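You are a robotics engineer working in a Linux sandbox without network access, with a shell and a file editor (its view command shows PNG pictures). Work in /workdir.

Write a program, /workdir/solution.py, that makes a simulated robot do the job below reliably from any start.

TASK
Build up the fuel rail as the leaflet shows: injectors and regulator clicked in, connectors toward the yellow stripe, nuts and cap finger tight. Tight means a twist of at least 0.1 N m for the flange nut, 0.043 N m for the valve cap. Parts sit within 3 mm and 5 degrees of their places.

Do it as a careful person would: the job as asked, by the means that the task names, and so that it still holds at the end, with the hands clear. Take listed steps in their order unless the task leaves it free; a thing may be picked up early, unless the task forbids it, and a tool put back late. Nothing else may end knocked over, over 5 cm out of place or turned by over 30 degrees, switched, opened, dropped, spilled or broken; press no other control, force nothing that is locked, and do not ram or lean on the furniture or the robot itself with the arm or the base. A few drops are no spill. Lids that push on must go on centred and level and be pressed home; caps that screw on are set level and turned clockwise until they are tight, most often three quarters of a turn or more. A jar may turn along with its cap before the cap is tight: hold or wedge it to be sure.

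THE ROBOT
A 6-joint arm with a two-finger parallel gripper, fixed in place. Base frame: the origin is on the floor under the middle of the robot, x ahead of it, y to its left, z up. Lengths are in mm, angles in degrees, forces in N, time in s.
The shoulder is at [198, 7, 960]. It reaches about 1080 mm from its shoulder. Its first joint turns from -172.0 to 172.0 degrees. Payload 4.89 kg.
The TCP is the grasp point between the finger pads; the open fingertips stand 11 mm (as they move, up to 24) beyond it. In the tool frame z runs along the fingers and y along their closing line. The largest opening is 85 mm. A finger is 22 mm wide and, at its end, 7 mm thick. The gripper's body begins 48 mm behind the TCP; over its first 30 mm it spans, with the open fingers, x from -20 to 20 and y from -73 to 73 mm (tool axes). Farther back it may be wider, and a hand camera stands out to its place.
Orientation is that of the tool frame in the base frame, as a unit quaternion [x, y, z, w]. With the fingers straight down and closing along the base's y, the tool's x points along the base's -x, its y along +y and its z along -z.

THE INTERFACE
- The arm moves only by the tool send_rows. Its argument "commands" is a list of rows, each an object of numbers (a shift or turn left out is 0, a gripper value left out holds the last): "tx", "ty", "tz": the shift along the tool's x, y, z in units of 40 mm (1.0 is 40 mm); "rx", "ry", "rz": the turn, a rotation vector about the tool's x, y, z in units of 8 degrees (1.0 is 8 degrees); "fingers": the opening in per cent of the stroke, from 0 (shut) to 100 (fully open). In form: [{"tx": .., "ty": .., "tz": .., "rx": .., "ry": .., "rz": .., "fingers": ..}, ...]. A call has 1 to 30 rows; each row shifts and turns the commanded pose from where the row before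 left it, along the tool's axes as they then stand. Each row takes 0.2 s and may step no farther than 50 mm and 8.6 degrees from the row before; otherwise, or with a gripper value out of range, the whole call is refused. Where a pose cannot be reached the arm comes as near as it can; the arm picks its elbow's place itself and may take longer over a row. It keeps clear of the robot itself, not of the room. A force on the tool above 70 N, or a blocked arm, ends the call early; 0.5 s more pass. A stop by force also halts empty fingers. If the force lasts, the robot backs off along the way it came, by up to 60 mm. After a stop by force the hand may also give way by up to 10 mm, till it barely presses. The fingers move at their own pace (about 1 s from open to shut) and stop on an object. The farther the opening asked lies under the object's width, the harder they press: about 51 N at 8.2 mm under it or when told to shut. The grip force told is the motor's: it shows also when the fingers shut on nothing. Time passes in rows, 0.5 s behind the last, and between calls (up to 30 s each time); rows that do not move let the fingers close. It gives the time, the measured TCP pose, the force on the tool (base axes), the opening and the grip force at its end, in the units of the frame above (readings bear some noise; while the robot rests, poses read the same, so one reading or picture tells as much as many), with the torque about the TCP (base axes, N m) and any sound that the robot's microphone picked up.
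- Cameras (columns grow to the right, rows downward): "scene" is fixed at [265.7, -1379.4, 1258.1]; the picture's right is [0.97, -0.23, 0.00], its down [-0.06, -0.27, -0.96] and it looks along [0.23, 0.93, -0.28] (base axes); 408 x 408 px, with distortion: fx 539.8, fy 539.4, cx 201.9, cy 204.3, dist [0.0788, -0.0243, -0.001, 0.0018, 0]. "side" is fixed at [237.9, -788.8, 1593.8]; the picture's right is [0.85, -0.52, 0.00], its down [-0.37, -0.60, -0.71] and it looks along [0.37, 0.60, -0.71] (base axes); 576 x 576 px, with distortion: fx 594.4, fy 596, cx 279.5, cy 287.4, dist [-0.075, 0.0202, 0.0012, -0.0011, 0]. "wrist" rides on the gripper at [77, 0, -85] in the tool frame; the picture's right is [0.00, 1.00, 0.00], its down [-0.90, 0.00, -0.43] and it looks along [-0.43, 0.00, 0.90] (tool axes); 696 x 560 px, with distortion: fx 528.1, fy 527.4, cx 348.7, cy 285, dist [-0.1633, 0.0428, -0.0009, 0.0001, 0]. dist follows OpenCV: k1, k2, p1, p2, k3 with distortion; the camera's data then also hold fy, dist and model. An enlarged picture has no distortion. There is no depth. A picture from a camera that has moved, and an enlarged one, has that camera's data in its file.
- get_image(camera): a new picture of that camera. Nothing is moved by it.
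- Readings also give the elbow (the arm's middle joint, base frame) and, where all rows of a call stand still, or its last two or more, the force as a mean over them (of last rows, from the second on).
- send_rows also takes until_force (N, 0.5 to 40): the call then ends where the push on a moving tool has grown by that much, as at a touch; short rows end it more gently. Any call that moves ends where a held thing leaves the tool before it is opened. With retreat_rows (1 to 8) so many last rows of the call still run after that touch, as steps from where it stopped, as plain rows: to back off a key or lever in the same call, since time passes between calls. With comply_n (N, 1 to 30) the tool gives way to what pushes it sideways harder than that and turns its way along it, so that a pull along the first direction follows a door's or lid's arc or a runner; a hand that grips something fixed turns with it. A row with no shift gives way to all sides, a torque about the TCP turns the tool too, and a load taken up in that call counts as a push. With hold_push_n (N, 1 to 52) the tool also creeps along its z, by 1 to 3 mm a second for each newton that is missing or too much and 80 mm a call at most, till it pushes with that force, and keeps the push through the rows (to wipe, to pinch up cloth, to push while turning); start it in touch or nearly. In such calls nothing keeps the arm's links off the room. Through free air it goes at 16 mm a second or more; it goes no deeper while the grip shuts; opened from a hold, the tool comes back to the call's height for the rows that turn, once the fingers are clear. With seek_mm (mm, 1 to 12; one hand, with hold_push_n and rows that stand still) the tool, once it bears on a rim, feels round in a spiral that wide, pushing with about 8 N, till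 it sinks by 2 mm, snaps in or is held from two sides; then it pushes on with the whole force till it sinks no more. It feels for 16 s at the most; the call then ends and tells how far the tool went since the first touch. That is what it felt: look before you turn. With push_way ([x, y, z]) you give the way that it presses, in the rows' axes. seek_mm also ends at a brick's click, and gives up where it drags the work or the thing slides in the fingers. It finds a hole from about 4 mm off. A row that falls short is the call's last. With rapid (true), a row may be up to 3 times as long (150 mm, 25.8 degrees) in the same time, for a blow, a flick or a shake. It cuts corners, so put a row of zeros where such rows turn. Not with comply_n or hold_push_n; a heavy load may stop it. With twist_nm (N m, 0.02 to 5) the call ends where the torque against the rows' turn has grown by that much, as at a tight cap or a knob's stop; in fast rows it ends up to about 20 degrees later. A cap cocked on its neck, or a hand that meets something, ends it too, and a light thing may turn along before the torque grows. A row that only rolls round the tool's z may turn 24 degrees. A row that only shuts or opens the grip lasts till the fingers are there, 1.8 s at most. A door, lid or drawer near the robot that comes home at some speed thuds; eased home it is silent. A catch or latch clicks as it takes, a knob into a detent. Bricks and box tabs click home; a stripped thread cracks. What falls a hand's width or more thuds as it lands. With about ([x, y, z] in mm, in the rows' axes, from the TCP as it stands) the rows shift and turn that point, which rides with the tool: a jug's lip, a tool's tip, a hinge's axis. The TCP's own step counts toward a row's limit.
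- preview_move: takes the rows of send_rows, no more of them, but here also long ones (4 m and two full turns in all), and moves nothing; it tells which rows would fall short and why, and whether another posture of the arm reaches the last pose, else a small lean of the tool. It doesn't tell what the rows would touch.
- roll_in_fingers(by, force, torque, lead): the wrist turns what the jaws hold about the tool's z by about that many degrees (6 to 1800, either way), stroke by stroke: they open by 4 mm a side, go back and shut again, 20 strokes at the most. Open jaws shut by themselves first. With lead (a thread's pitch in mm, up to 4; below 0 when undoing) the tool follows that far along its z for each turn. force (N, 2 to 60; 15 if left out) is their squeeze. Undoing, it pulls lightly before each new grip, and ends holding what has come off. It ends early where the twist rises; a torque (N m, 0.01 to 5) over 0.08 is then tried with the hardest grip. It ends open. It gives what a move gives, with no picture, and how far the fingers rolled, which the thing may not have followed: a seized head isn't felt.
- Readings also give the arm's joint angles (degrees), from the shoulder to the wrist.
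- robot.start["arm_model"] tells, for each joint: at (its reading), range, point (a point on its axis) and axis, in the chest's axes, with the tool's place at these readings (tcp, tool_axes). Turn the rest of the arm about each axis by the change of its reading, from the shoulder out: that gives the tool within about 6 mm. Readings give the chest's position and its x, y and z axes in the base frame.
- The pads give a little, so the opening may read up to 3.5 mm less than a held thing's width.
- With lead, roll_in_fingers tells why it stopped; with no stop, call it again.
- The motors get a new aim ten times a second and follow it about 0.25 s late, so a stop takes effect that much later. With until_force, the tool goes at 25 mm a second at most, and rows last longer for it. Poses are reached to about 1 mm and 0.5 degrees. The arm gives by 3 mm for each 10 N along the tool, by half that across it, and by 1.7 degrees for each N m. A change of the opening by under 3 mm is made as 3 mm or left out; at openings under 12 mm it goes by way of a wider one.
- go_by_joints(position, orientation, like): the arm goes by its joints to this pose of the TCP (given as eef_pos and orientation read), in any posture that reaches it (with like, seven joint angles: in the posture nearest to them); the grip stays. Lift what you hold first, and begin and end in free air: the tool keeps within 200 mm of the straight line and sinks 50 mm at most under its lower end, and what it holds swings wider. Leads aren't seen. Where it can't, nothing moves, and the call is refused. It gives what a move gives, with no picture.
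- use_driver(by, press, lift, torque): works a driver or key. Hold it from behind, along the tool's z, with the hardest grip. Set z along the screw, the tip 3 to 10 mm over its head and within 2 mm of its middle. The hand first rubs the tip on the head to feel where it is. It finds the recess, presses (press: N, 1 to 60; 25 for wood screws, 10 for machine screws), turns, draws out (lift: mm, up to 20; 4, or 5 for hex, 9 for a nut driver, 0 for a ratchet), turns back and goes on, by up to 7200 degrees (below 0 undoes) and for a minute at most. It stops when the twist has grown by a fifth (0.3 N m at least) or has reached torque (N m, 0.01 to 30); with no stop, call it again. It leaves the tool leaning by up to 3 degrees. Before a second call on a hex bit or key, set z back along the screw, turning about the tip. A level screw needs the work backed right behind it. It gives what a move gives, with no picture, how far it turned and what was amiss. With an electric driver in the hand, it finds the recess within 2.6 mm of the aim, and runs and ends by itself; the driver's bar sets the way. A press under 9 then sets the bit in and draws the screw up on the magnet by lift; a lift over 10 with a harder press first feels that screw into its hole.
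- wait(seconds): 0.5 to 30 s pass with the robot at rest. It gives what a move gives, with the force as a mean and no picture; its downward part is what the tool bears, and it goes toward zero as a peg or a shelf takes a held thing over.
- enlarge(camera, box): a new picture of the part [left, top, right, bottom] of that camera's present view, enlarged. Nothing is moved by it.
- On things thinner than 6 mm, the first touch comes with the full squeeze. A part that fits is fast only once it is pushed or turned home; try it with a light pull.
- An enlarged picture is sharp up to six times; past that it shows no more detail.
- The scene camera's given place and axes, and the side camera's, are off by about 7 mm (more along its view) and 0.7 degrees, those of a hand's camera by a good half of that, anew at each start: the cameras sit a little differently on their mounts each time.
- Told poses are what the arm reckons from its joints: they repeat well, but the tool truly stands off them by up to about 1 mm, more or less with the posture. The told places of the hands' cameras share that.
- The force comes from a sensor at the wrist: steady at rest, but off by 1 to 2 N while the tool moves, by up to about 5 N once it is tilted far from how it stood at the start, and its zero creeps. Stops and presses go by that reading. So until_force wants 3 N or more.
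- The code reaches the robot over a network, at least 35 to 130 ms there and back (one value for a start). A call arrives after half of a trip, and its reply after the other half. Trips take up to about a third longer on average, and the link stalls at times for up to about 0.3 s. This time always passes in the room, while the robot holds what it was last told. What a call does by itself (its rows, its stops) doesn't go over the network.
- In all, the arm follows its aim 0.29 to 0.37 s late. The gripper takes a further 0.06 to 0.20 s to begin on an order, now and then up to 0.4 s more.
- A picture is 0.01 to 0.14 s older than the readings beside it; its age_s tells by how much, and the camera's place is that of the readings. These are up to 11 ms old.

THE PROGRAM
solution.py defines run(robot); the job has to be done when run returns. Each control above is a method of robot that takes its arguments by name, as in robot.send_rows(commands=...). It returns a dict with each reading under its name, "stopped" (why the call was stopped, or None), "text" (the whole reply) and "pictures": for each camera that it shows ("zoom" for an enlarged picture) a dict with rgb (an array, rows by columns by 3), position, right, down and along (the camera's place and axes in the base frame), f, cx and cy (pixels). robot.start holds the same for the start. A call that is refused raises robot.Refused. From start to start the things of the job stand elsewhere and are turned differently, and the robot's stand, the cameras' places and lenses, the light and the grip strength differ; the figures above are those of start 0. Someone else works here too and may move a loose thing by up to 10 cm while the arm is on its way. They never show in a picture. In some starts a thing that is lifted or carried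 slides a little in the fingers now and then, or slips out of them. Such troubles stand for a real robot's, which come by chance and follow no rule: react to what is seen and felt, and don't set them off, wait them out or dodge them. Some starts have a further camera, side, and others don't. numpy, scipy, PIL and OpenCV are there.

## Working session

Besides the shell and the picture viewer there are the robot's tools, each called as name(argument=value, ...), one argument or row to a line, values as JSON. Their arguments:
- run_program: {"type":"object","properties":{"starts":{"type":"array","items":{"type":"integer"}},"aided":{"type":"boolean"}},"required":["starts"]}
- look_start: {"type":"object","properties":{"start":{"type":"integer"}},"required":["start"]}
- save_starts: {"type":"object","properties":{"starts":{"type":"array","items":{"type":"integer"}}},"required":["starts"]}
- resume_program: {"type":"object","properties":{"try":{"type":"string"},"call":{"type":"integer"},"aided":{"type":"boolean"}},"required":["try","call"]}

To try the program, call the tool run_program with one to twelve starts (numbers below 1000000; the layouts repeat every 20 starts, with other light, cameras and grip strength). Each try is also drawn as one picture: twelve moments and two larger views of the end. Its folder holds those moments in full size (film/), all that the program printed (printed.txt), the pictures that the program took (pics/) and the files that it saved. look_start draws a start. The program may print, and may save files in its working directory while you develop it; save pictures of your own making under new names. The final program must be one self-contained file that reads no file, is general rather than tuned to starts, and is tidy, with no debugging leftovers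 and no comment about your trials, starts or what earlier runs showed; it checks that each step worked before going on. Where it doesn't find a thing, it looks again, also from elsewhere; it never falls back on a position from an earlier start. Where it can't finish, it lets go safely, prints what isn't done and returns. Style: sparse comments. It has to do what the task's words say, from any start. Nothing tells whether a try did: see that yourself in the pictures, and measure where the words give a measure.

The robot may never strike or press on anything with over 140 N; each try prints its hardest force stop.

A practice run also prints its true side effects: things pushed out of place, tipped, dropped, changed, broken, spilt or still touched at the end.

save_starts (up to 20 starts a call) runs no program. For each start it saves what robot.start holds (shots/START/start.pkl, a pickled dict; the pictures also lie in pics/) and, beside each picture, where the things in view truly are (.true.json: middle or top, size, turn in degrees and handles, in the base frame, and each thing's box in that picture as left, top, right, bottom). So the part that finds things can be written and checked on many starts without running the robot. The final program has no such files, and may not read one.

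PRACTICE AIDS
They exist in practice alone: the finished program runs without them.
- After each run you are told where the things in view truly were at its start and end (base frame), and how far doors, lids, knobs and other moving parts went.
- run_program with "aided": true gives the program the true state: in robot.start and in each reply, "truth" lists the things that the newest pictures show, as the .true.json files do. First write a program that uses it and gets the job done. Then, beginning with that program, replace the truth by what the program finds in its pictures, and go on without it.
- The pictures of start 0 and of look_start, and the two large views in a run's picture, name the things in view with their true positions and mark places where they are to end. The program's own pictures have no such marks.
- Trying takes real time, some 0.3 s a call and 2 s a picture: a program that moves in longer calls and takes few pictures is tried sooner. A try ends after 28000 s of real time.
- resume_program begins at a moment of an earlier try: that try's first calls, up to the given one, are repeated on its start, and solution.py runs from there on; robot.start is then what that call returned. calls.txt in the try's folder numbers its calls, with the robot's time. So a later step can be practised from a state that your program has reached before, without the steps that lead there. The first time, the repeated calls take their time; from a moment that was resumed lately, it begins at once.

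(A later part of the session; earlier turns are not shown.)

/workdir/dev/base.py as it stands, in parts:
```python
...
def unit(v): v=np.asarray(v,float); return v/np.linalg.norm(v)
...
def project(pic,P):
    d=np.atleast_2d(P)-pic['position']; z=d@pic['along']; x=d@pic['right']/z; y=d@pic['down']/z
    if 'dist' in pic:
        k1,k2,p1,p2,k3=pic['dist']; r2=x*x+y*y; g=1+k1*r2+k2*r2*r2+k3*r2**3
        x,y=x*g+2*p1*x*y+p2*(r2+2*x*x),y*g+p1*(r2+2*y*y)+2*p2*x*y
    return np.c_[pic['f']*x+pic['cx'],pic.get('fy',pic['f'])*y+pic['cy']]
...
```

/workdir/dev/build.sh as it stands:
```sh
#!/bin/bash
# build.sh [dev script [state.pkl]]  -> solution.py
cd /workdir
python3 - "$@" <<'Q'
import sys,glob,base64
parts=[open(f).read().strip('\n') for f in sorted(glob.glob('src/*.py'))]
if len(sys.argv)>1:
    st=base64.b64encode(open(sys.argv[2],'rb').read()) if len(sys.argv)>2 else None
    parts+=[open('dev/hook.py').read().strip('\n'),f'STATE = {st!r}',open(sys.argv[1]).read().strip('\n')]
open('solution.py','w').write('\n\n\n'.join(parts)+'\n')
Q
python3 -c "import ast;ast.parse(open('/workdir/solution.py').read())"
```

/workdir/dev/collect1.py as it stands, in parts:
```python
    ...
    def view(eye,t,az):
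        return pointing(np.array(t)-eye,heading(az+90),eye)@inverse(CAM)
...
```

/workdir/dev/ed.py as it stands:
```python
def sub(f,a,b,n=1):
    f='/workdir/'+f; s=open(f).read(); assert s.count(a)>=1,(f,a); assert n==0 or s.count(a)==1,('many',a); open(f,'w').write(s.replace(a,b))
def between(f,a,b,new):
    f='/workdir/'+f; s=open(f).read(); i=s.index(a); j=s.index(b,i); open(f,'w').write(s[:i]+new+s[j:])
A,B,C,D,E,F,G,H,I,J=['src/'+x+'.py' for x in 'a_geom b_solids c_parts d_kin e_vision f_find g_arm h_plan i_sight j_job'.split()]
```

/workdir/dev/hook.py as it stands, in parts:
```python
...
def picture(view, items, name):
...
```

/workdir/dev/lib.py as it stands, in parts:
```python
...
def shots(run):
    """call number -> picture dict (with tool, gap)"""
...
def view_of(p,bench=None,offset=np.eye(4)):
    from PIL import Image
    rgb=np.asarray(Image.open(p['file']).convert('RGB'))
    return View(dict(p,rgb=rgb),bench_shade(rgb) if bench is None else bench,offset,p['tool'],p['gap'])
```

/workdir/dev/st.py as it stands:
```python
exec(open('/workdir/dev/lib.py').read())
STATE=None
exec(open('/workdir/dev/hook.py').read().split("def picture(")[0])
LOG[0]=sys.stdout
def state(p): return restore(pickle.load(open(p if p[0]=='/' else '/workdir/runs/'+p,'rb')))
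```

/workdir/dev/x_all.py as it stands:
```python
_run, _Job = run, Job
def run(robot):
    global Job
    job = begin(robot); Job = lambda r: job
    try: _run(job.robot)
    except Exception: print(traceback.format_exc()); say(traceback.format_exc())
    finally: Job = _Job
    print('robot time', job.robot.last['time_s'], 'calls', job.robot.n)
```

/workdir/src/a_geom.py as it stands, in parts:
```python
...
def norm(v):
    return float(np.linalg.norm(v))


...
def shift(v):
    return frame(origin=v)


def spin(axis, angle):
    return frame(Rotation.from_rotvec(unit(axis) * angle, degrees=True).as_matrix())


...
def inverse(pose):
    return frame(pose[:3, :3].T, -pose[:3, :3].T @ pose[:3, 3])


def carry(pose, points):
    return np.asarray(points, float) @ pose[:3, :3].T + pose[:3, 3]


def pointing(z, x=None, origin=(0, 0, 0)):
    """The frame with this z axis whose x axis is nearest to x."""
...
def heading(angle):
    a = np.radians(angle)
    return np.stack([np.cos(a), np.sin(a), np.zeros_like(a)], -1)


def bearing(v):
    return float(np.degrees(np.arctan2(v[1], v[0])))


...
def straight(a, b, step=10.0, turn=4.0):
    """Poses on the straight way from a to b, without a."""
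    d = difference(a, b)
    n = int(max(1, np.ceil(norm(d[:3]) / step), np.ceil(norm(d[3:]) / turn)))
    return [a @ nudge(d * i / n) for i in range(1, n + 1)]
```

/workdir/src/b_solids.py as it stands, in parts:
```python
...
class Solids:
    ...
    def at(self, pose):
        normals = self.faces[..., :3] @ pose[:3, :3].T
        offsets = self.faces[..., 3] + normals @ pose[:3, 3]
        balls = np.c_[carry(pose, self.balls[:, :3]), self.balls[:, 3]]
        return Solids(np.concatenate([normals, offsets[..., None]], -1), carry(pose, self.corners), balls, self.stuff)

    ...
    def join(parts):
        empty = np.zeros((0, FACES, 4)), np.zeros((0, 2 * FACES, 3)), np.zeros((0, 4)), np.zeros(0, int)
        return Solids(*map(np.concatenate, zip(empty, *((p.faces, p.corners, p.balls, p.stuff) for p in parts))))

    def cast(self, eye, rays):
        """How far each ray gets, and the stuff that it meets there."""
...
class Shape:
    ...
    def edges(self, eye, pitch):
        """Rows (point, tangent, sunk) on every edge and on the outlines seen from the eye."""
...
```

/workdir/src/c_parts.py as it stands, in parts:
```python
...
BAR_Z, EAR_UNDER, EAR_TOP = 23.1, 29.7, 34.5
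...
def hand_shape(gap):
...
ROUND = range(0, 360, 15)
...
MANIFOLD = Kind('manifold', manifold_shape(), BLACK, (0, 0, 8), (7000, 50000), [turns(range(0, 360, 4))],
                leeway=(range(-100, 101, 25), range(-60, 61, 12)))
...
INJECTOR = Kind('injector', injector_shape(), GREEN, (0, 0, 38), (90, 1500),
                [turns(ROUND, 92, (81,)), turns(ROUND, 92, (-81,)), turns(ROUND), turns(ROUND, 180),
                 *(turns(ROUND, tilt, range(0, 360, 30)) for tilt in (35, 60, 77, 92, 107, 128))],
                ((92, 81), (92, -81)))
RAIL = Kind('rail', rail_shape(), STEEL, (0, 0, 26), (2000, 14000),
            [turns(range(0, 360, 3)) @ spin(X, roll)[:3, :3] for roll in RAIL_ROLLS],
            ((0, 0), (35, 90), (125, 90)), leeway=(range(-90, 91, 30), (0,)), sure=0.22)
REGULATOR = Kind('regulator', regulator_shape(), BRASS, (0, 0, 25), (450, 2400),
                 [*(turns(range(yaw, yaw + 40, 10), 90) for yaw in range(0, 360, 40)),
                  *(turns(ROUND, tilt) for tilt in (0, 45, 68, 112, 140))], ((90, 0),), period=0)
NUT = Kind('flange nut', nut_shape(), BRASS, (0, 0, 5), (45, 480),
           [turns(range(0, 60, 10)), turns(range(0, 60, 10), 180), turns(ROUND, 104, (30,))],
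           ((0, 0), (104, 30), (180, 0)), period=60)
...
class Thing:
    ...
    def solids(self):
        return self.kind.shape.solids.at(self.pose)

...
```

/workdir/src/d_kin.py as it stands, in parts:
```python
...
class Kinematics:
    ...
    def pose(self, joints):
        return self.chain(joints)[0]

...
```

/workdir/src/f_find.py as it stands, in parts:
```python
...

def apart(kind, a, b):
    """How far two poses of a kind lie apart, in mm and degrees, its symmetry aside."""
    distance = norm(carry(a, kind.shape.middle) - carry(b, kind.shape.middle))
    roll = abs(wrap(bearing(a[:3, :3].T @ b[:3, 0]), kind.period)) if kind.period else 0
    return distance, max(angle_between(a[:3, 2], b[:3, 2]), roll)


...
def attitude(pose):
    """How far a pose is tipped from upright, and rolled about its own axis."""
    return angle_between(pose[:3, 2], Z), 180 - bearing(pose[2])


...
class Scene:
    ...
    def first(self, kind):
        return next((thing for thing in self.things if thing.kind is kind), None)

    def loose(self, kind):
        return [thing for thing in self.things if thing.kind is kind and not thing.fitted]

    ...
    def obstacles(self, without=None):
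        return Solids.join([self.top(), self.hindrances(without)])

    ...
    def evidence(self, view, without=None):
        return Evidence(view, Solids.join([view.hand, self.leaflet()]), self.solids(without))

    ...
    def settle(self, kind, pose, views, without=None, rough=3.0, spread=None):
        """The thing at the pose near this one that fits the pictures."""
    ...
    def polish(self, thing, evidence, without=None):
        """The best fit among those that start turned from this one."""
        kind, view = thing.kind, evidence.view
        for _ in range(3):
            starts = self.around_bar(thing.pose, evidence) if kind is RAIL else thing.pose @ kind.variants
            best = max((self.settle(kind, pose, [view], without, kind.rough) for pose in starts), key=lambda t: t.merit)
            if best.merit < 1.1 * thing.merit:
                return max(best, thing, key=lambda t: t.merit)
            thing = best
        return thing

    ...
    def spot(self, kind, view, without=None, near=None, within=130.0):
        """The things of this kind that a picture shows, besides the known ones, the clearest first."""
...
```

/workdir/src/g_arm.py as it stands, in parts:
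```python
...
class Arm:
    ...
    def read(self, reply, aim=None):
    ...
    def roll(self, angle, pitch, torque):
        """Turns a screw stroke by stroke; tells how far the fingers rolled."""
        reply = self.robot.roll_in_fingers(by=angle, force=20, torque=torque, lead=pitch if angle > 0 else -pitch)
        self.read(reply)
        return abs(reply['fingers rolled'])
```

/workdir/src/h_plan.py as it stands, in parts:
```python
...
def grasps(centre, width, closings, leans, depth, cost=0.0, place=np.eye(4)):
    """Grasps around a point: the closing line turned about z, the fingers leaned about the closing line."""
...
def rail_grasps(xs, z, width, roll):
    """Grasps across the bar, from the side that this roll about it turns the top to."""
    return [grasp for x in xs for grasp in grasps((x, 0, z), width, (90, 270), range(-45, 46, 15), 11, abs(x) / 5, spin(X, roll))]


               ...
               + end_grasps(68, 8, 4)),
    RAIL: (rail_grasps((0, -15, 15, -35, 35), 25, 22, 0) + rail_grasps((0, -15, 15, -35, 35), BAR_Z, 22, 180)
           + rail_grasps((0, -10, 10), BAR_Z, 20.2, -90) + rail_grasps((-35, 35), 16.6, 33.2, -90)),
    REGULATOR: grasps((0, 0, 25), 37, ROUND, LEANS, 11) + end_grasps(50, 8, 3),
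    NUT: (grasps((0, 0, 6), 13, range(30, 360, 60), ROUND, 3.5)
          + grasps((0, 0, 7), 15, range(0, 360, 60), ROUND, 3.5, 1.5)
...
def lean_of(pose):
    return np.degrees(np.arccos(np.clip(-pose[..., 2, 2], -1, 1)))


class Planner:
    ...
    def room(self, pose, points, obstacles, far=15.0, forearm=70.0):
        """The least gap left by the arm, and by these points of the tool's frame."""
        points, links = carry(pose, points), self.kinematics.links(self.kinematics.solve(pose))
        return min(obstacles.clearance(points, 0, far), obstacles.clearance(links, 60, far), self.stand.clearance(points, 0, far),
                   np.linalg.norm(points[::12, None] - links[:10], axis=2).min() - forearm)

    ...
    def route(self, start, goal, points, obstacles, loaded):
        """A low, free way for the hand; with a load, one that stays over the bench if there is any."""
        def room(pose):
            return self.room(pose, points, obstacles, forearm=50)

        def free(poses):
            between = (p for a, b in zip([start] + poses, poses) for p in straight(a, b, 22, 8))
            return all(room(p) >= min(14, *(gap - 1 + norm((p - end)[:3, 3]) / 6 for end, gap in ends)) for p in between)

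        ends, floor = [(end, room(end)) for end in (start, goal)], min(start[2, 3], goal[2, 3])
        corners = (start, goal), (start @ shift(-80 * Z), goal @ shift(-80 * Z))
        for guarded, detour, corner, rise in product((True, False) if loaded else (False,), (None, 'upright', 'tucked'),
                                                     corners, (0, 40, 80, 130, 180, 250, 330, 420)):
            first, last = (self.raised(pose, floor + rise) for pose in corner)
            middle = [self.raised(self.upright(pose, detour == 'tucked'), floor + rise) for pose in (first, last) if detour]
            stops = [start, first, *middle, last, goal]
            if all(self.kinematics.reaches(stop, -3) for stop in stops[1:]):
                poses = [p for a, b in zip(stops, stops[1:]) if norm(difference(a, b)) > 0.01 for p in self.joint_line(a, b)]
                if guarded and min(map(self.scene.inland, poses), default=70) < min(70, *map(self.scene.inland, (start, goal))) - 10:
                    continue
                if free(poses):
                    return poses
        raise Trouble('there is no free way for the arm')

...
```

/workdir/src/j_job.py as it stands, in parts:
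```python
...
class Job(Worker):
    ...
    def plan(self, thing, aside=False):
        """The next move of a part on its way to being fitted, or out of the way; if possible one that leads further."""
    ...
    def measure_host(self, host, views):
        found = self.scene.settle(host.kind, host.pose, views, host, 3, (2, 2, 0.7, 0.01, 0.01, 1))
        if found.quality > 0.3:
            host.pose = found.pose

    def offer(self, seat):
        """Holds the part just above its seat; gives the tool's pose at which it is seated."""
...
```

```bash
cd /workdir && nproc && cat > /tmp/t42.py <<'E'
exec(open('/workdir/dev/st.py').read())
import time
from multiprocessing import Pool
run='028_start42'; S=shots(run); j=state(run+'/state_337.pkl'); sc=j.scene
ns=[n for n in S if n>337 and S[n]['zoom']][:12]
def sphere(n):
    i=np.arange(n)+.5; z=1-2*i/n; return np.c_[np.sqrt(1-z*z)[:,None]*heading(i*137.508)[:,:2],z]
true=pointing(np.cos(np.radians(36))*Z+np.sin(np.radians(36))*heading(78),X,[614.3,-379.3,778.7])@shift(-REGULATOR.shape.middle)
def one(n):
    v=view_of(S[n],j.bench,j.offset)
    t=sc.settle(REGULATOR,true,[v],None,3); out=['%d d %.0f q %.2f'%(n,t.seen_from,t.quality)]
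    rng=np.random.default_rng(n); sight=unit(t.middle-v.eye)
    for rough,spread in ((3,None),(6,None),(3,(8,8,8,15,15,15))):
      row=[]
      for ang,dz in ((10,0),(20,0),(0,6),(0,12),(10,6),(15,12)):
        ok=0
        for k in range(6):
            ax=t.pose[:3,:3]@heading(k*60+7)
            p=shift(t.middle+sight*dz/-sight[2]*(1 if k%2 else -1))@spin(ax,ang)@shift(-t.middle)@t.pose
            b=sc.settle(REGULATOR,p,[v],None,rough,spread); ok+=apart(REGULATOR,b.pose,t.pose)[1]<4 and b.quality>0.8*t.quality
        row.append(ok)
      out.append(''.join(map(str,row)))
    return ' | '.join(out)
with Pool(4) as P: print('\n'.join(P.map(one,ns)))
E
OMP_NUM_THREADS=1 python3 /tmp/t42.py
```

```text
2
340 d 382 q 0.69 | 106000 | 506030 | 106320
342 d 218 q 0.70 | 006000 | 206010 | 206610
345 d 186 q 0.71 | 106000 | 606020 | 206320
347 d 183 q 0.71 | 106000 | 406010 | 306030
350 d 384 q 0.69 | 206010 | 406020 | 206310
353 d 459 q 0.67 | 506030 | 506040 | 506040
360 d 430 q 0.78 | 006000 | 506050 | 206010
363 d 401 q 0.75 | 406010 | 606060 | 606630
366 d 495 q 0.68 | 303010 | 603030 | 406040
379 d 474 q 0.66 | 206010 | 506040 | 206330
382 d 623 q 0.66 | 403030 | 503020 | 403030
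395 d 373 q 0.75 | 406020 | 606060 | 406640
```

```bash
cd /workdir && cat src/a_geom.py | sed -n 1,107p; grep -n "def edges" -A28 src/b_solids.py
```

```text
"""Builds up the fuel rail: injectors, rail, flange nuts, regulator, valve cap.

Parts are found by colour in the hand camera's pictures and measured by fitting solid models
to their edges. Parts that lie on their side are stood up in the white blocks and taken anew
from above. Lengths are in mm, angles in degrees, poses are 4 x 4 matrices.
"""
from dataclasses import dataclass
from functools import lru_cache
from itertools import islice, product

import cv2
import numpy as np
from scipy.ndimage import maximum_filter1d
from scipy.spatial.transform import Rotation

X, Y, Z = np.eye(3)


class Trouble(Exception):
    """A step did not work out."""


# ---------------------------------------------------------------- geometry

def norm(v):
    return float(np.linalg.norm(v))


def unit(v):
    v = np.asarray(v, float)
    return v / np.maximum(np.linalg.norm(v, axis=-1, keepdims=True), 1e-9)


def frame(axes=np.eye(3), origin=(0, 0, 0)):
    pose = np.eye(4)
    pose[:3, :3], pose[:3, 3] = axes, origin
    return pose


def shift(v):
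    return frame(origin=v)


def spin(axis, angle):
    return frame(Rotation.from_rotvec(unit(axis) * angle, degrees=True).as_matrix())


def nudge(step):
    return frame(Rotation.from_rotvec(step[3:6], degrees=True).as_matrix(), step[:3])


def inverse(pose):
    return frame(pose[:3, :3].T, -pose[:3, :3].T @ pose[:3, 3])


def carry(pose, points):
    return np.asarray(points, float) @ pose[:3, :3].T + pose[:3, 3]


def pointing(z, x=None, origin=(0, 0, 0)):
    """The frame with this z axis whose x axis is nearest to x."""
    z = unit(z)
    if x is None or norm(np.cross(z, x)) < 1e-6:
        x = X if abs(z[0]) < 0.9 else Y
    y = unit(np.cross(z, x))
    return frame(np.column_stack([np.cross(y, z), y, z]), origin)


def turn_of(pose):
    return Rotation.from_matrix(pose[:3, :3]).as_rotvec(degrees=True)


def difference(a, b):
    """Shift and turn from pose a to pose b, in the axes of a."""
    step = inverse(a) @ b
    return np.r_[step[:3, 3], turn_of(step)]


def angle_between(a, b):
    return float(np.degrees(np.arccos(np.clip(unit(a) @ unit(b), -1, 1))))


def heading(angle):
    a = np.radians(angle)
    return np.stack([np.cos(a), np.sin(a), np.zeros_like(a)], -1)


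def bearing(v):
    return float(np.degrees(np.arctan2(v[1], v[0])))


def wrap(angle, period=360.0):
    return (angle + period / 2) % period - period / 2


def ball(point, radius):
    """Some points all round a point."""
    return point + radius * unit([way for way in product((-1, 0, 1), repeat=3) if any(way)])


def straight(a, b, step=10.0, turn=4.0):
    """Poses on the straight way from a to b, without a."""
    d = difference(a, b)
    n = int(max(1, np.ceil(norm(d[:3]) / step), np.ceil(norm(d[3:]) / turn)))
    return [a @ nudge(d * i / n) for i in range(1, n + 1)]


146:    def edges(self, eye, pitch):
147-        """Rows (point, tangent, sunk) on every edge and on the outlines seen from the eye."""
148-        lines = list(self.lines)
149-        for place, r0, z0, r1, z1, arc in self.cones:
150-            e = carry(inverse(place), eye)
151-            cosine = (r0 + (r1 - r0) / (z1 - z0) * (e[2] - z0)) / max(np.hypot(e[0], e[1]), 1e-6)
152-            if abs(cosine) < 1:
153-                angles = wrap(bearing(e) + np.degrees(np.arccos(cosine)) * np.array([-1, 1]))
154-                for way in heading(angles[np.abs(angles) <= arc]):
155-                    lines.append(carry(place, [r0 * way + z0 * Z, r1 * way + z1 * Z]))
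156-        rows = [np.zeros((0, 7))]
157-        for a, b in lines:
158-            n = min(round(norm(b - a) / pitch), 30)
159-            u = (np.arange(n)[:, None] + 1) / (n + 1)
160-            rows.append(np.c_[a + u * (b - a), np.tile([*unit(b - a), 0], (n, 1))])
161-        for place, radius, sunk in self.rings:
162-            angles = np.linspace(0, 360, int(np.clip(6.3 * radius / pitch, 8, 60)), endpoint=False)
163-            tangents = heading(angles + 90) @ place[:3, :3].T
164-            rows.append(np.c_[carry(place, radius * heading(angles)), tangents, np.full(len(angles), sunk)])
165-        return np.vstack(rows)
166-
167-
```

```bash
cd /workdir && cat > /tmp/tumble.py <<'E'
def tumbled(thing, view, screens):
    """The poses around a round thing's middle, tipped in any way, whose edges lie best on those of a picture."""
    shape, sight, scale = thing.kind.shape, thing.middle - view.eye, view.focal[0] / thing.seen_from
    slopes = np.stack(np.gradient(np.sqrt(view.rgb + 10), axis=(1, 0)), -1)
    slopes = np.stack([np.linalg.norm(slopes @ way[:2], axis=2) for way in heading(np.arange(8) * 22.5)], -1)
    lines = np.maximum(np.roll(slopes, 4, 2) - slopes, 0)
    lines = cv2.blur(cv2.dilate(lines / (lines + K), np.ones((int(D * scale) + 1,) * 2)), (int(B * scale) + 1,) * 2)
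    offsets = np.array(list(product(np.arange(-8, 8.1, 1.6) * scale, repeat=2)))
    options = []
    for tip in range(0, 181, 9):
        pose = pointing(sight, X, thing.middle) @ spin(X, tip) @ shift(-shape.middle)
        rows = shape.edges(carry(inverse(pose), view.eye), 2)
        sights = carry(pose, rows[:, :3]) - view.eye
        rows = rows[shape.solids.at(pose).cast(view.eye, unit(sights))[0] > np.linalg.norm(sights, axis=1) - 0.5]
        for turn, far in product(np.arange(0, 360, 9 / max(np.sin(np.radians(tip)), 0.025)), FAR):
            there = shift(thing.middle + far * unit(sight)) @ spin(sight, turn) @ shift(-thing.middle) @ pose
            pixels, ahead = (view.project(carry(there, rows[:, :3] + step * rows[:, 3:6])) for step in (0, 0.1))
            ways = np.round(np.arctan2(*(ahead - pixels).T[::-1]) * 8 / np.pi).astype(int) % 8
            x, y = np.clip(pixels + offsets[:, None], 0, view.size - 1).astype(int).T
            scores = lines[y, x, ways[:, None]].mean(0) * len(rows) ** 0.35
            options.append((scores.max(), shift(view.camera[:3, :2] @ offsets[scores.argmax()] / scale) @ there))
    return [pose for _, pose in sorted(options, key=lambda option: -option[0])]
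E
cat > /tmp/t42.py <<'E'
exec(open('/workdir/dev/st.py').read())
exec(open('/tmp/tumble.py').read())
import time
from multiprocessing import Pool
run='028_start42'; S=shots(run); j=state(run+'/state_337.pkl'); sc=j.scene
ns=[n for n in S if n>337 and S[n]['zoom']][:14]
true=pointing(np.cos(np.radians(36))*Z+np.sin(np.radians(36))*heading(78),X,[614.3,-379.3,778.7])@shift(-REGULATOR.shape.middle)
def one(n):
    global K,D,B,FAR
    v=view_of(S[n],j.bench,j.offset); f=sc.spot(REGULATOR,v)
    if not f: return 'none'
    t=f[0]; out=['%d d %.0f q %.2f'%(n,t.seen_from,t.quality)]
    for K,D,B,FAR in ((.3,1,1,(-15,0)),(.15,1,1,(-15,0)),(.3,1.5,0.5,(-15,0)),(.3,1,1,(0,))):
        t0=time.time(); P=tumbled(t,v,None); t1=time.time()
        rank=next((i for i,p in enumerate(P) if apart(REGULATOR,p,true)[1]<10),-1)
        b=max((sc.settle(REGULATOR,p,[v],None,3,(4,4,8,8,8,8)) for p in P[:8]),key=lambda t:t.merit)
        out.append('rank %d q %.2f off %.0f %.0f %.1fs'%(rank,b.quality,*apart(REGULATOR,b.pose,true),t1-t0))
    return ' | '.join(out)
with Pool(2) as P: print('\n'.join(P.map(one,ns)))
E
OMP_NUM_THREADS=1 python3 /tmp/t42.py
```

```text
340 d 398 q 0.40 | rank 0 q 0.70 off 1 1 2.9s | rank 0 q 0.70 off 1 1 2.3s | rank 0 q 0.70 off 1 1 2.8s | rank 12 q 0.43 off 12 38 1.4s
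342 d 224 q 0.41 | rank 6 q 0.69 off 1 1 2.7s | rank 3 q 0.69 off 1 1 2.7s | rank 3 q 0.70 off 1 1 2.5s | rank 6 q 0.69 off 1 1 1.4s
345 d 194 q 0.35 | rank 0 q 0.70 off 0 1 2.5s | rank 0 q 0.70 off 0 1 2.3s | rank 0 q 0.70 off 0 1 2.5s | rank 0 q 0.70 off 0 1 1.4s
347 d 191 q 0.34 | rank 0 q 0.71 off 1 1 2.8s | rank 0 q 0.71 off 1 1 2.5s | rank 0 q 0.71 off 1 1 2.7s | rank 0 q 0.71 off 1 1 1.6s
350 d 399 q 0.37 | rank 0 q 0.69 off 1 1 2.8s | rank 0 q 0.69 off 1 1 2.5s | rank 0 q 0.69 off 1 1 2.5s | rank 8 q 0.44 off 13 37 1.5s
353 d 477 q 0.39 | rank 0 q 0.67 off 1 0 2.5s | rank 0 q 0.67 off 1 0 2.4s | rank 0 q 0.67 off 1 0 2.5s | rank 0 q 0.49 off 12 4 1.5s
360 d 449 q 0.12 | rank 0 q 0.77 off 1 1 3.0s | rank 0 q 0.77 off 1 1 2.7s | rank 0 q 0.77 off 1 1 2.7s | rank 0 q 0.56 off 20 3 1.4s
363 d 414 q 0.34 | rank 0 q 0.76 off 1 0 2.9s | rank 0 q 0.76 off 1 0 2.6s | rank 0 q 0.76 off 1 0 2.7s | rank 0 q 0.54 off 5 1 1.4s
366 d 513 q 0.33 | rank 0 q 0.68 off 2 0 2.6s | rank 0 q 0.68 off 2 0 2.7s | rank 0 q 0.68 off 2 0 2.7s | rank 0 q 0.39 off 13 6 1.3s
379 d 483 q 0.38 | rank 0 q 0.66 off 2 1 2.5s | rank 1 q 0.66 off 2 1 2.7s | rank 0 q 0.66 off 2 1 2.7s | rank 0 q 0.67 off 1 1 1.5s
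382 d 646 q 0.29 | rank 0 q 0.65 off 4 1 2.5s | rank 0 q 0.65 off 4 1 2.6s | rank 0 q 0.65 off 4 1 2.4s | rank 0 q 0.43 off 22 11 1.0s
395 d 390 q 0.26 | rank 0 q 0.76 off 1 0 2.7s | rank 0 q 0.76 off 1 0 2.7s | rank 0 q 0.76 off 1 0 2.9s | rank 0 q 0.35 off 19 3 1.6s
398 d 350 q 0.28 | rank 0 q 0.81 off 2 1 2.6s | rank 0 q 0.79 off 1 0 2.8s | rank 0 q 0.81 off 2 1 2.6s | rank 0 q 0.79 off 1 0 1.5s
405 d 556 q 0.35 | rank 0 q 0.74 off 1 0 2.5s | rank 0 q 0.74 off 1 0 2.6s | rank 0 q 0.74 off 1 0 2.9s | rank 0 q 0.42 off 16 2 1.7s
```

```bash
cd /workdir && cat > /tmp/e1.py <<'E'
exec(open('/workdir/dev/ed.py').read())
sub(F,'''def apart(kind, a, b):''','''def edge_lines(view, scale):
    """For each pixel and each of eight directions, how near an edge runs that way."""
    slopes = np.stack(np.gradient(np.sqrt(view.rgb + 10), axis=(1, 0)), -1)
    slopes = np.stack([np.linalg.norm(slopes @ way[:2], axis=2) for way in heading(np.arange(8) * 22.5)], -1)
    lines, size = np.maximum(np.roll(slopes, 4, 2) - slopes, 0), (int(scale) + 1,) * 2
    return cv2.blur(cv2.dilate(lines / (lines + 0.25), np.ones(size)), size)


def tumbled(thing, view):
    """The few poses near a round thing's place, tipped in any way, whose edges lie best on those of a picture."""
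    shape, sight, scale = thing.kind.shape, unit(thing.middle - view.eye), view.focal[0] / thing.seen_from
    lines, offsets, options = edge_lines(view, scale), np.array(list(product(np.linspace(-8, 8, 11), repeat=2))), []
    for tip in range(0, 181, 9):
        pose = pointing(sight, X, thing.middle) @ spin(X, tip) @ shift(-shape.middle)
        rows = shape.edges(carry(inverse(pose), view.eye), 2)
        rays = carry(pose, rows[:, :3]) - view.eye
        rows = rows[shape.solids.at(pose).cast(view.eye, unit(rays))[0] > np.linalg.norm(rays, axis=1) - 0.5]
        for turn, far in product(np.arange(0, 360, 9 / max(np.sin(np.radians(tip)), 0.025)), (-15, -5, 5)):
            there = shift(thing.middle + far * sight) @ spin(sight, turn) @ shift(-thing.middle) @ pose
            pixels, ahead = (view.project(carry(there, rows[:, :3] + step * rows[:, 3:6])) for step in (0, 0.1))
            ways = np.round(np.arctan2(*(ahead - pixels).T[::-1]) * 8 / np.pi).astype(int) % 8
            x, y = np.clip(pixels + scale * offsets[:, None], 0, view.size - 1).astype(int).T
            scores = lines[y, x, ways[:, None]].mean(0) * len(rows) ** 0.35
            options.append((scores.max(), shift(view.camera[:3, :2] @ offsets[scores.argmax()]) @ there))
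    return [pose for _, pose in sorted(options, key=lambda option: -option[0])[:10]]


def apart(kind, a, b):''')
sub(F,'''        kind, view = thing.kind, evidence.view
        for _ in range(3):
            starts =''','''        kind, view = thing.kind, evidence.view
        if not kind.period and thing.quality < 0.5:
            found = [self.settle(kind, pose, [view], without, 3, (4, 4, 8, 8, 8, 8)) for pose in tumbled(thing, view)]
            thing = max([thing, *(t for t in found if t.quality > 0.5)], key=lambda t: t.merit)
        for _ in range(3):
            starts =''')
sub(H,'''        def free(poses):
            between = (p for a, b in zip([start] + poses, poses) for p in straight(a, b, 22, 8))
            return all(room(p) >= min(14, *(gap''','''        def free(poses, least):
            between = (p for a, b in zip([start] + poses, poses) for p in straight(a, b, 22, 8))
            return all(room(p) >= min(least, *(gap''')
sub(H,'''        for guarded, detour, corner, rise in product((True, False) if loaded else (False,), (None, 'upright', 'tucked'),
                                                     corners, (0, 40, 80, 130, 180, 250, 330, 420)):''',
'''        for least, guarded, detour, corner, rise in product((14, 5), (True, False) if loaded else (False,), (None, 'upright', 'tucked'),
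                                                            corners, (0, 40, 80, 130, 180, 250, 330, 420)):''')
sub(H,'if free(poses):','if free(poses, least):')
sub(H,'''    RAIL: (rail_grasps((0, -15, 15, -35, 35), 25, 22, 0) + rail_grasps((0, -15, 15, -35, 35), BAR_Z, 22, 180)
''','''    RAIL: (rail_grasps((0, -15, 15, -35, 35), 25, 22, 0) + rail_grasps((0, -15, 15, -35, 35), BAR_Z, 22, 180)
           + grasps((0, 0, 26.3), 22, (90, 270), (0,), 1, 9)
''')
sub(H,'grasps((0, 0, 6), 13, range(30, 360, 60), ROUND, 3.5)','grasps((0, 0, 6.6), 13, range(30, 360, 60), ROUND, 3.5)')
sub(J,'''            host.pose = found.pose
''','''            host.pose = found.pose
            self.scene.level = self.scene.first(MANIFOLD).pose[2, 3]
''')
E
python3 /tmp/e1.py && cat > /tmp/t46.py <<'E'
exec(open('/workdir/dev/st.py').read())
import time
job=state('028_start46/state_217.pkl'); P=job.planner; K=P.kinematics; sc=job.scene
r=sc.first(RAIL); t=job.plan(r)
job=state('028_start41/state_247.pkl'); P=job.planner; K=P.kinematics; sc=job.scene
th=sc.loose(INJECTOR)[0]; t=job.plan(th); t0=time.time()
print(len(P.route(job.arm.aim,th.pose@t.grasp.tool@shift(-70*Z),hand_shape(47).points,sc.obstacles(),False)),time.time()-t0)
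run='028_start42'; S=shots(run); j=state(run+'/state_337.pkl'); sc=j.scene
for n in [n for n in S if n>337 and S[n]['zoom']][:6]:
    v=view_of(S[n],j.bench,j.offset); t0=time.time(); t=sc.spot(REGULATOR,v)[0]; print(n,'%.2f'%t.quality,t.middle,attitude(t.pose)[0],bearing(t.pose[:3,2]),'%.1f'%(time.time()-t0))
sc.things.append(t); j.plan(t)
E
OMP_NUM_THREADS=1 python3 /tmp/t46.py
```

```text
13 0.658698558807373
340 0.70 [ 614.49 -379.69  779.72] 35.391115864853035 78.0051597832424 6.8
342 0.71 [ 614.67 -379.07  779.34] 35.44985917450622 78.25179878842897 5.9
345 0.71 [ 614.62 -379.45  779.09] 35.44445263404944 77.78503023531043 5.6
347 0.71 [ 614.37 -379.04  779.26] 35.51740872371921 78.42834961715818 6.4
350 0.69 [ 614.85 -378.92  779.52] 35.36944220098247 78.39890654758736 6.5
353 0.67 [ 614.43 -379.06  779.81] 35.52310214672722 78.02928188502035 6.4
```

```bash
cd /workdir && cat > /tmp/t46.py <<'E'
exec(open('/workdir/dev/st.py').read())
import time
def show(t): print(t and (t.grasp.width,t.grasp.tool[:3,3],lean_of(t.thing.pose@t.grasp.tool),t.opening,t.release,t.seat.host.kind.name))
job=state('028_start46/state_217.pkl'); P=job.planner; K=P.kinematics; sc=job.scene
r=sc.first(RAIL); show(job.plan(r))
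r.pose=shift(.6*Z)@r.pose; show(job.plan(r))
run='028_start42'; S=shots(run); j=state(run+'/state_337.pkl'); sc=j.scene
v=view_of(S[345],j.bench,j.offset); t=sc.spot(REGULATOR,v)[0]
sc.things.append(t); show(j.plan(t))
j=state('028_start44/state_253.pkl'); show(j.plan(j.scene.loose(NUT)[0]))
E
OMP_NUM_THREADS=1 python3 /tmp/t46.py; grep -h "plan flange nut\|verify.*flange" runs/028_start4[0345]/log.txt | cut -c1-150 | head -20
```

```text
(22, array([ 4.  ,  0.  , 50.06]), np.float64(0.0), np.int64(36), np.int64(36), 'manifold')
(22, array([ 4.  ,  0.  , 48.76]), np.float64(0.0), np.int64(36), np.int64(36), 'manifold')
(37, array([ 0.  ,  0.  , 37.56]), np.float64(35.444452634049426), np.int64(51), np.int64(51), 'rail')
(13, array([-0.  ,  0.  , 28.09]), np.float64(0.0), np.int64(27), np.int64(27), 'manifold')
  plan flange nut w 13 at [ 0.   -0.   27.49] leans 0 0 open 27 27 manifold [ 70.   28.  129.8] 0.2s
  plan flange nut w 13 at [ 0.   -0.   27.49] leans 0 0 open 27 27 manifold [ 70.   28.  129.8] 0.1s
  plan flange nut w 13 at [ 0.   -0.   27.49] leans 0 0 open 27 27 manifold [ 70.   28.  129.8] 0.1s
  verify 286 flange nut q 0.88 [ -0.14  -0.03   0.63   0.04   0.4  -15.94]
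  plan flange nut w 13 at [ 0.   -0.   27.49] leans 0 0 open 27 27 manifold [-70.   28.  129.8] 0.1s
  plan flange nut w 13 at [ 0.   -0.   27.49] leans 0 0 open 27 27 manifold [-70.   28.  129.8] 0.1s
  plan flange nut w 13 at [ 0.   -0.   27.49] leans 0 0 open 27 27 manifold [-70.   28.  129.8] 0.1s
  verify 318 flange nut q 0.91 [ -0.13   0.8    0.14   0.02  -0.25 -14.04]
  plan flange nut w 17.7 at [  0.    15.42 -15.71] leans 19 46 open 31.7 31.7 manifold [304.33 -57.5    9.02] 2.9s
  plan flange nut w 13 at [ 0.   -0.   27.49] leans 0 0 open 27 27 manifold [ 70.   28.  129.8] 0.1s
  plan flange nut w 13 at [ 0.   -0.   27.49] leans 0 0 open 27 27 manifold [ 70.   28.  129.8] 0.1s
  plan flange nut w 13 at [ 0.   -0.   27.49] leans 0 0 open 27 27 manifold [ 70.   28.  129.8] 0.1s
  verify 275 flange nut q 0.85 [-0.03  0.08  0.61 -0.01  0.21 29.49]
  plan flange nut w 17.7 at [ -0.    15.42 -15.71] leans 19 46 open 31.7 31.7 manifold [415.   -60.     9.02] 1.4s
  plan flange nut w 17.7 at [ -0.    15.42 -15.71] leans 19 46 open 31.7 31.7 manifold [415.   -60.     9.02] 1.3s
  plan flange nut w 13 at [-0.   -0.   27.49] leans 0 0 open 27 27 manifold [-70.   28.  129.8] 0.1s
  plan flange nut w 13 at [-0.   -0.   27.49] leans 0 0 open 27 27 manifold [-70.   28.  129.8] 0.1s
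  verify 309 flange nut q 0.80 [  0.01   0.38   0.51   0.21  -0.13 -16.56]
  plan flange nut w 13 at [-0.    0.   27.49] leans 0 0 open 27 27 manifold [-70.   28.  129.8] 0.2s
  plan flange nut w 13 at [-0.    0.   27.49] leans 0 0 open 27 27 manifold [-70.   28.  129.8] 0.1s
```

```bash
cd /workdir && dev/build.sh dev/x_all.py && python3 -c "import ast;ast.parse(open('solution.py').read())" && wc -l solution.py
```

```text
2130 solution.py
```

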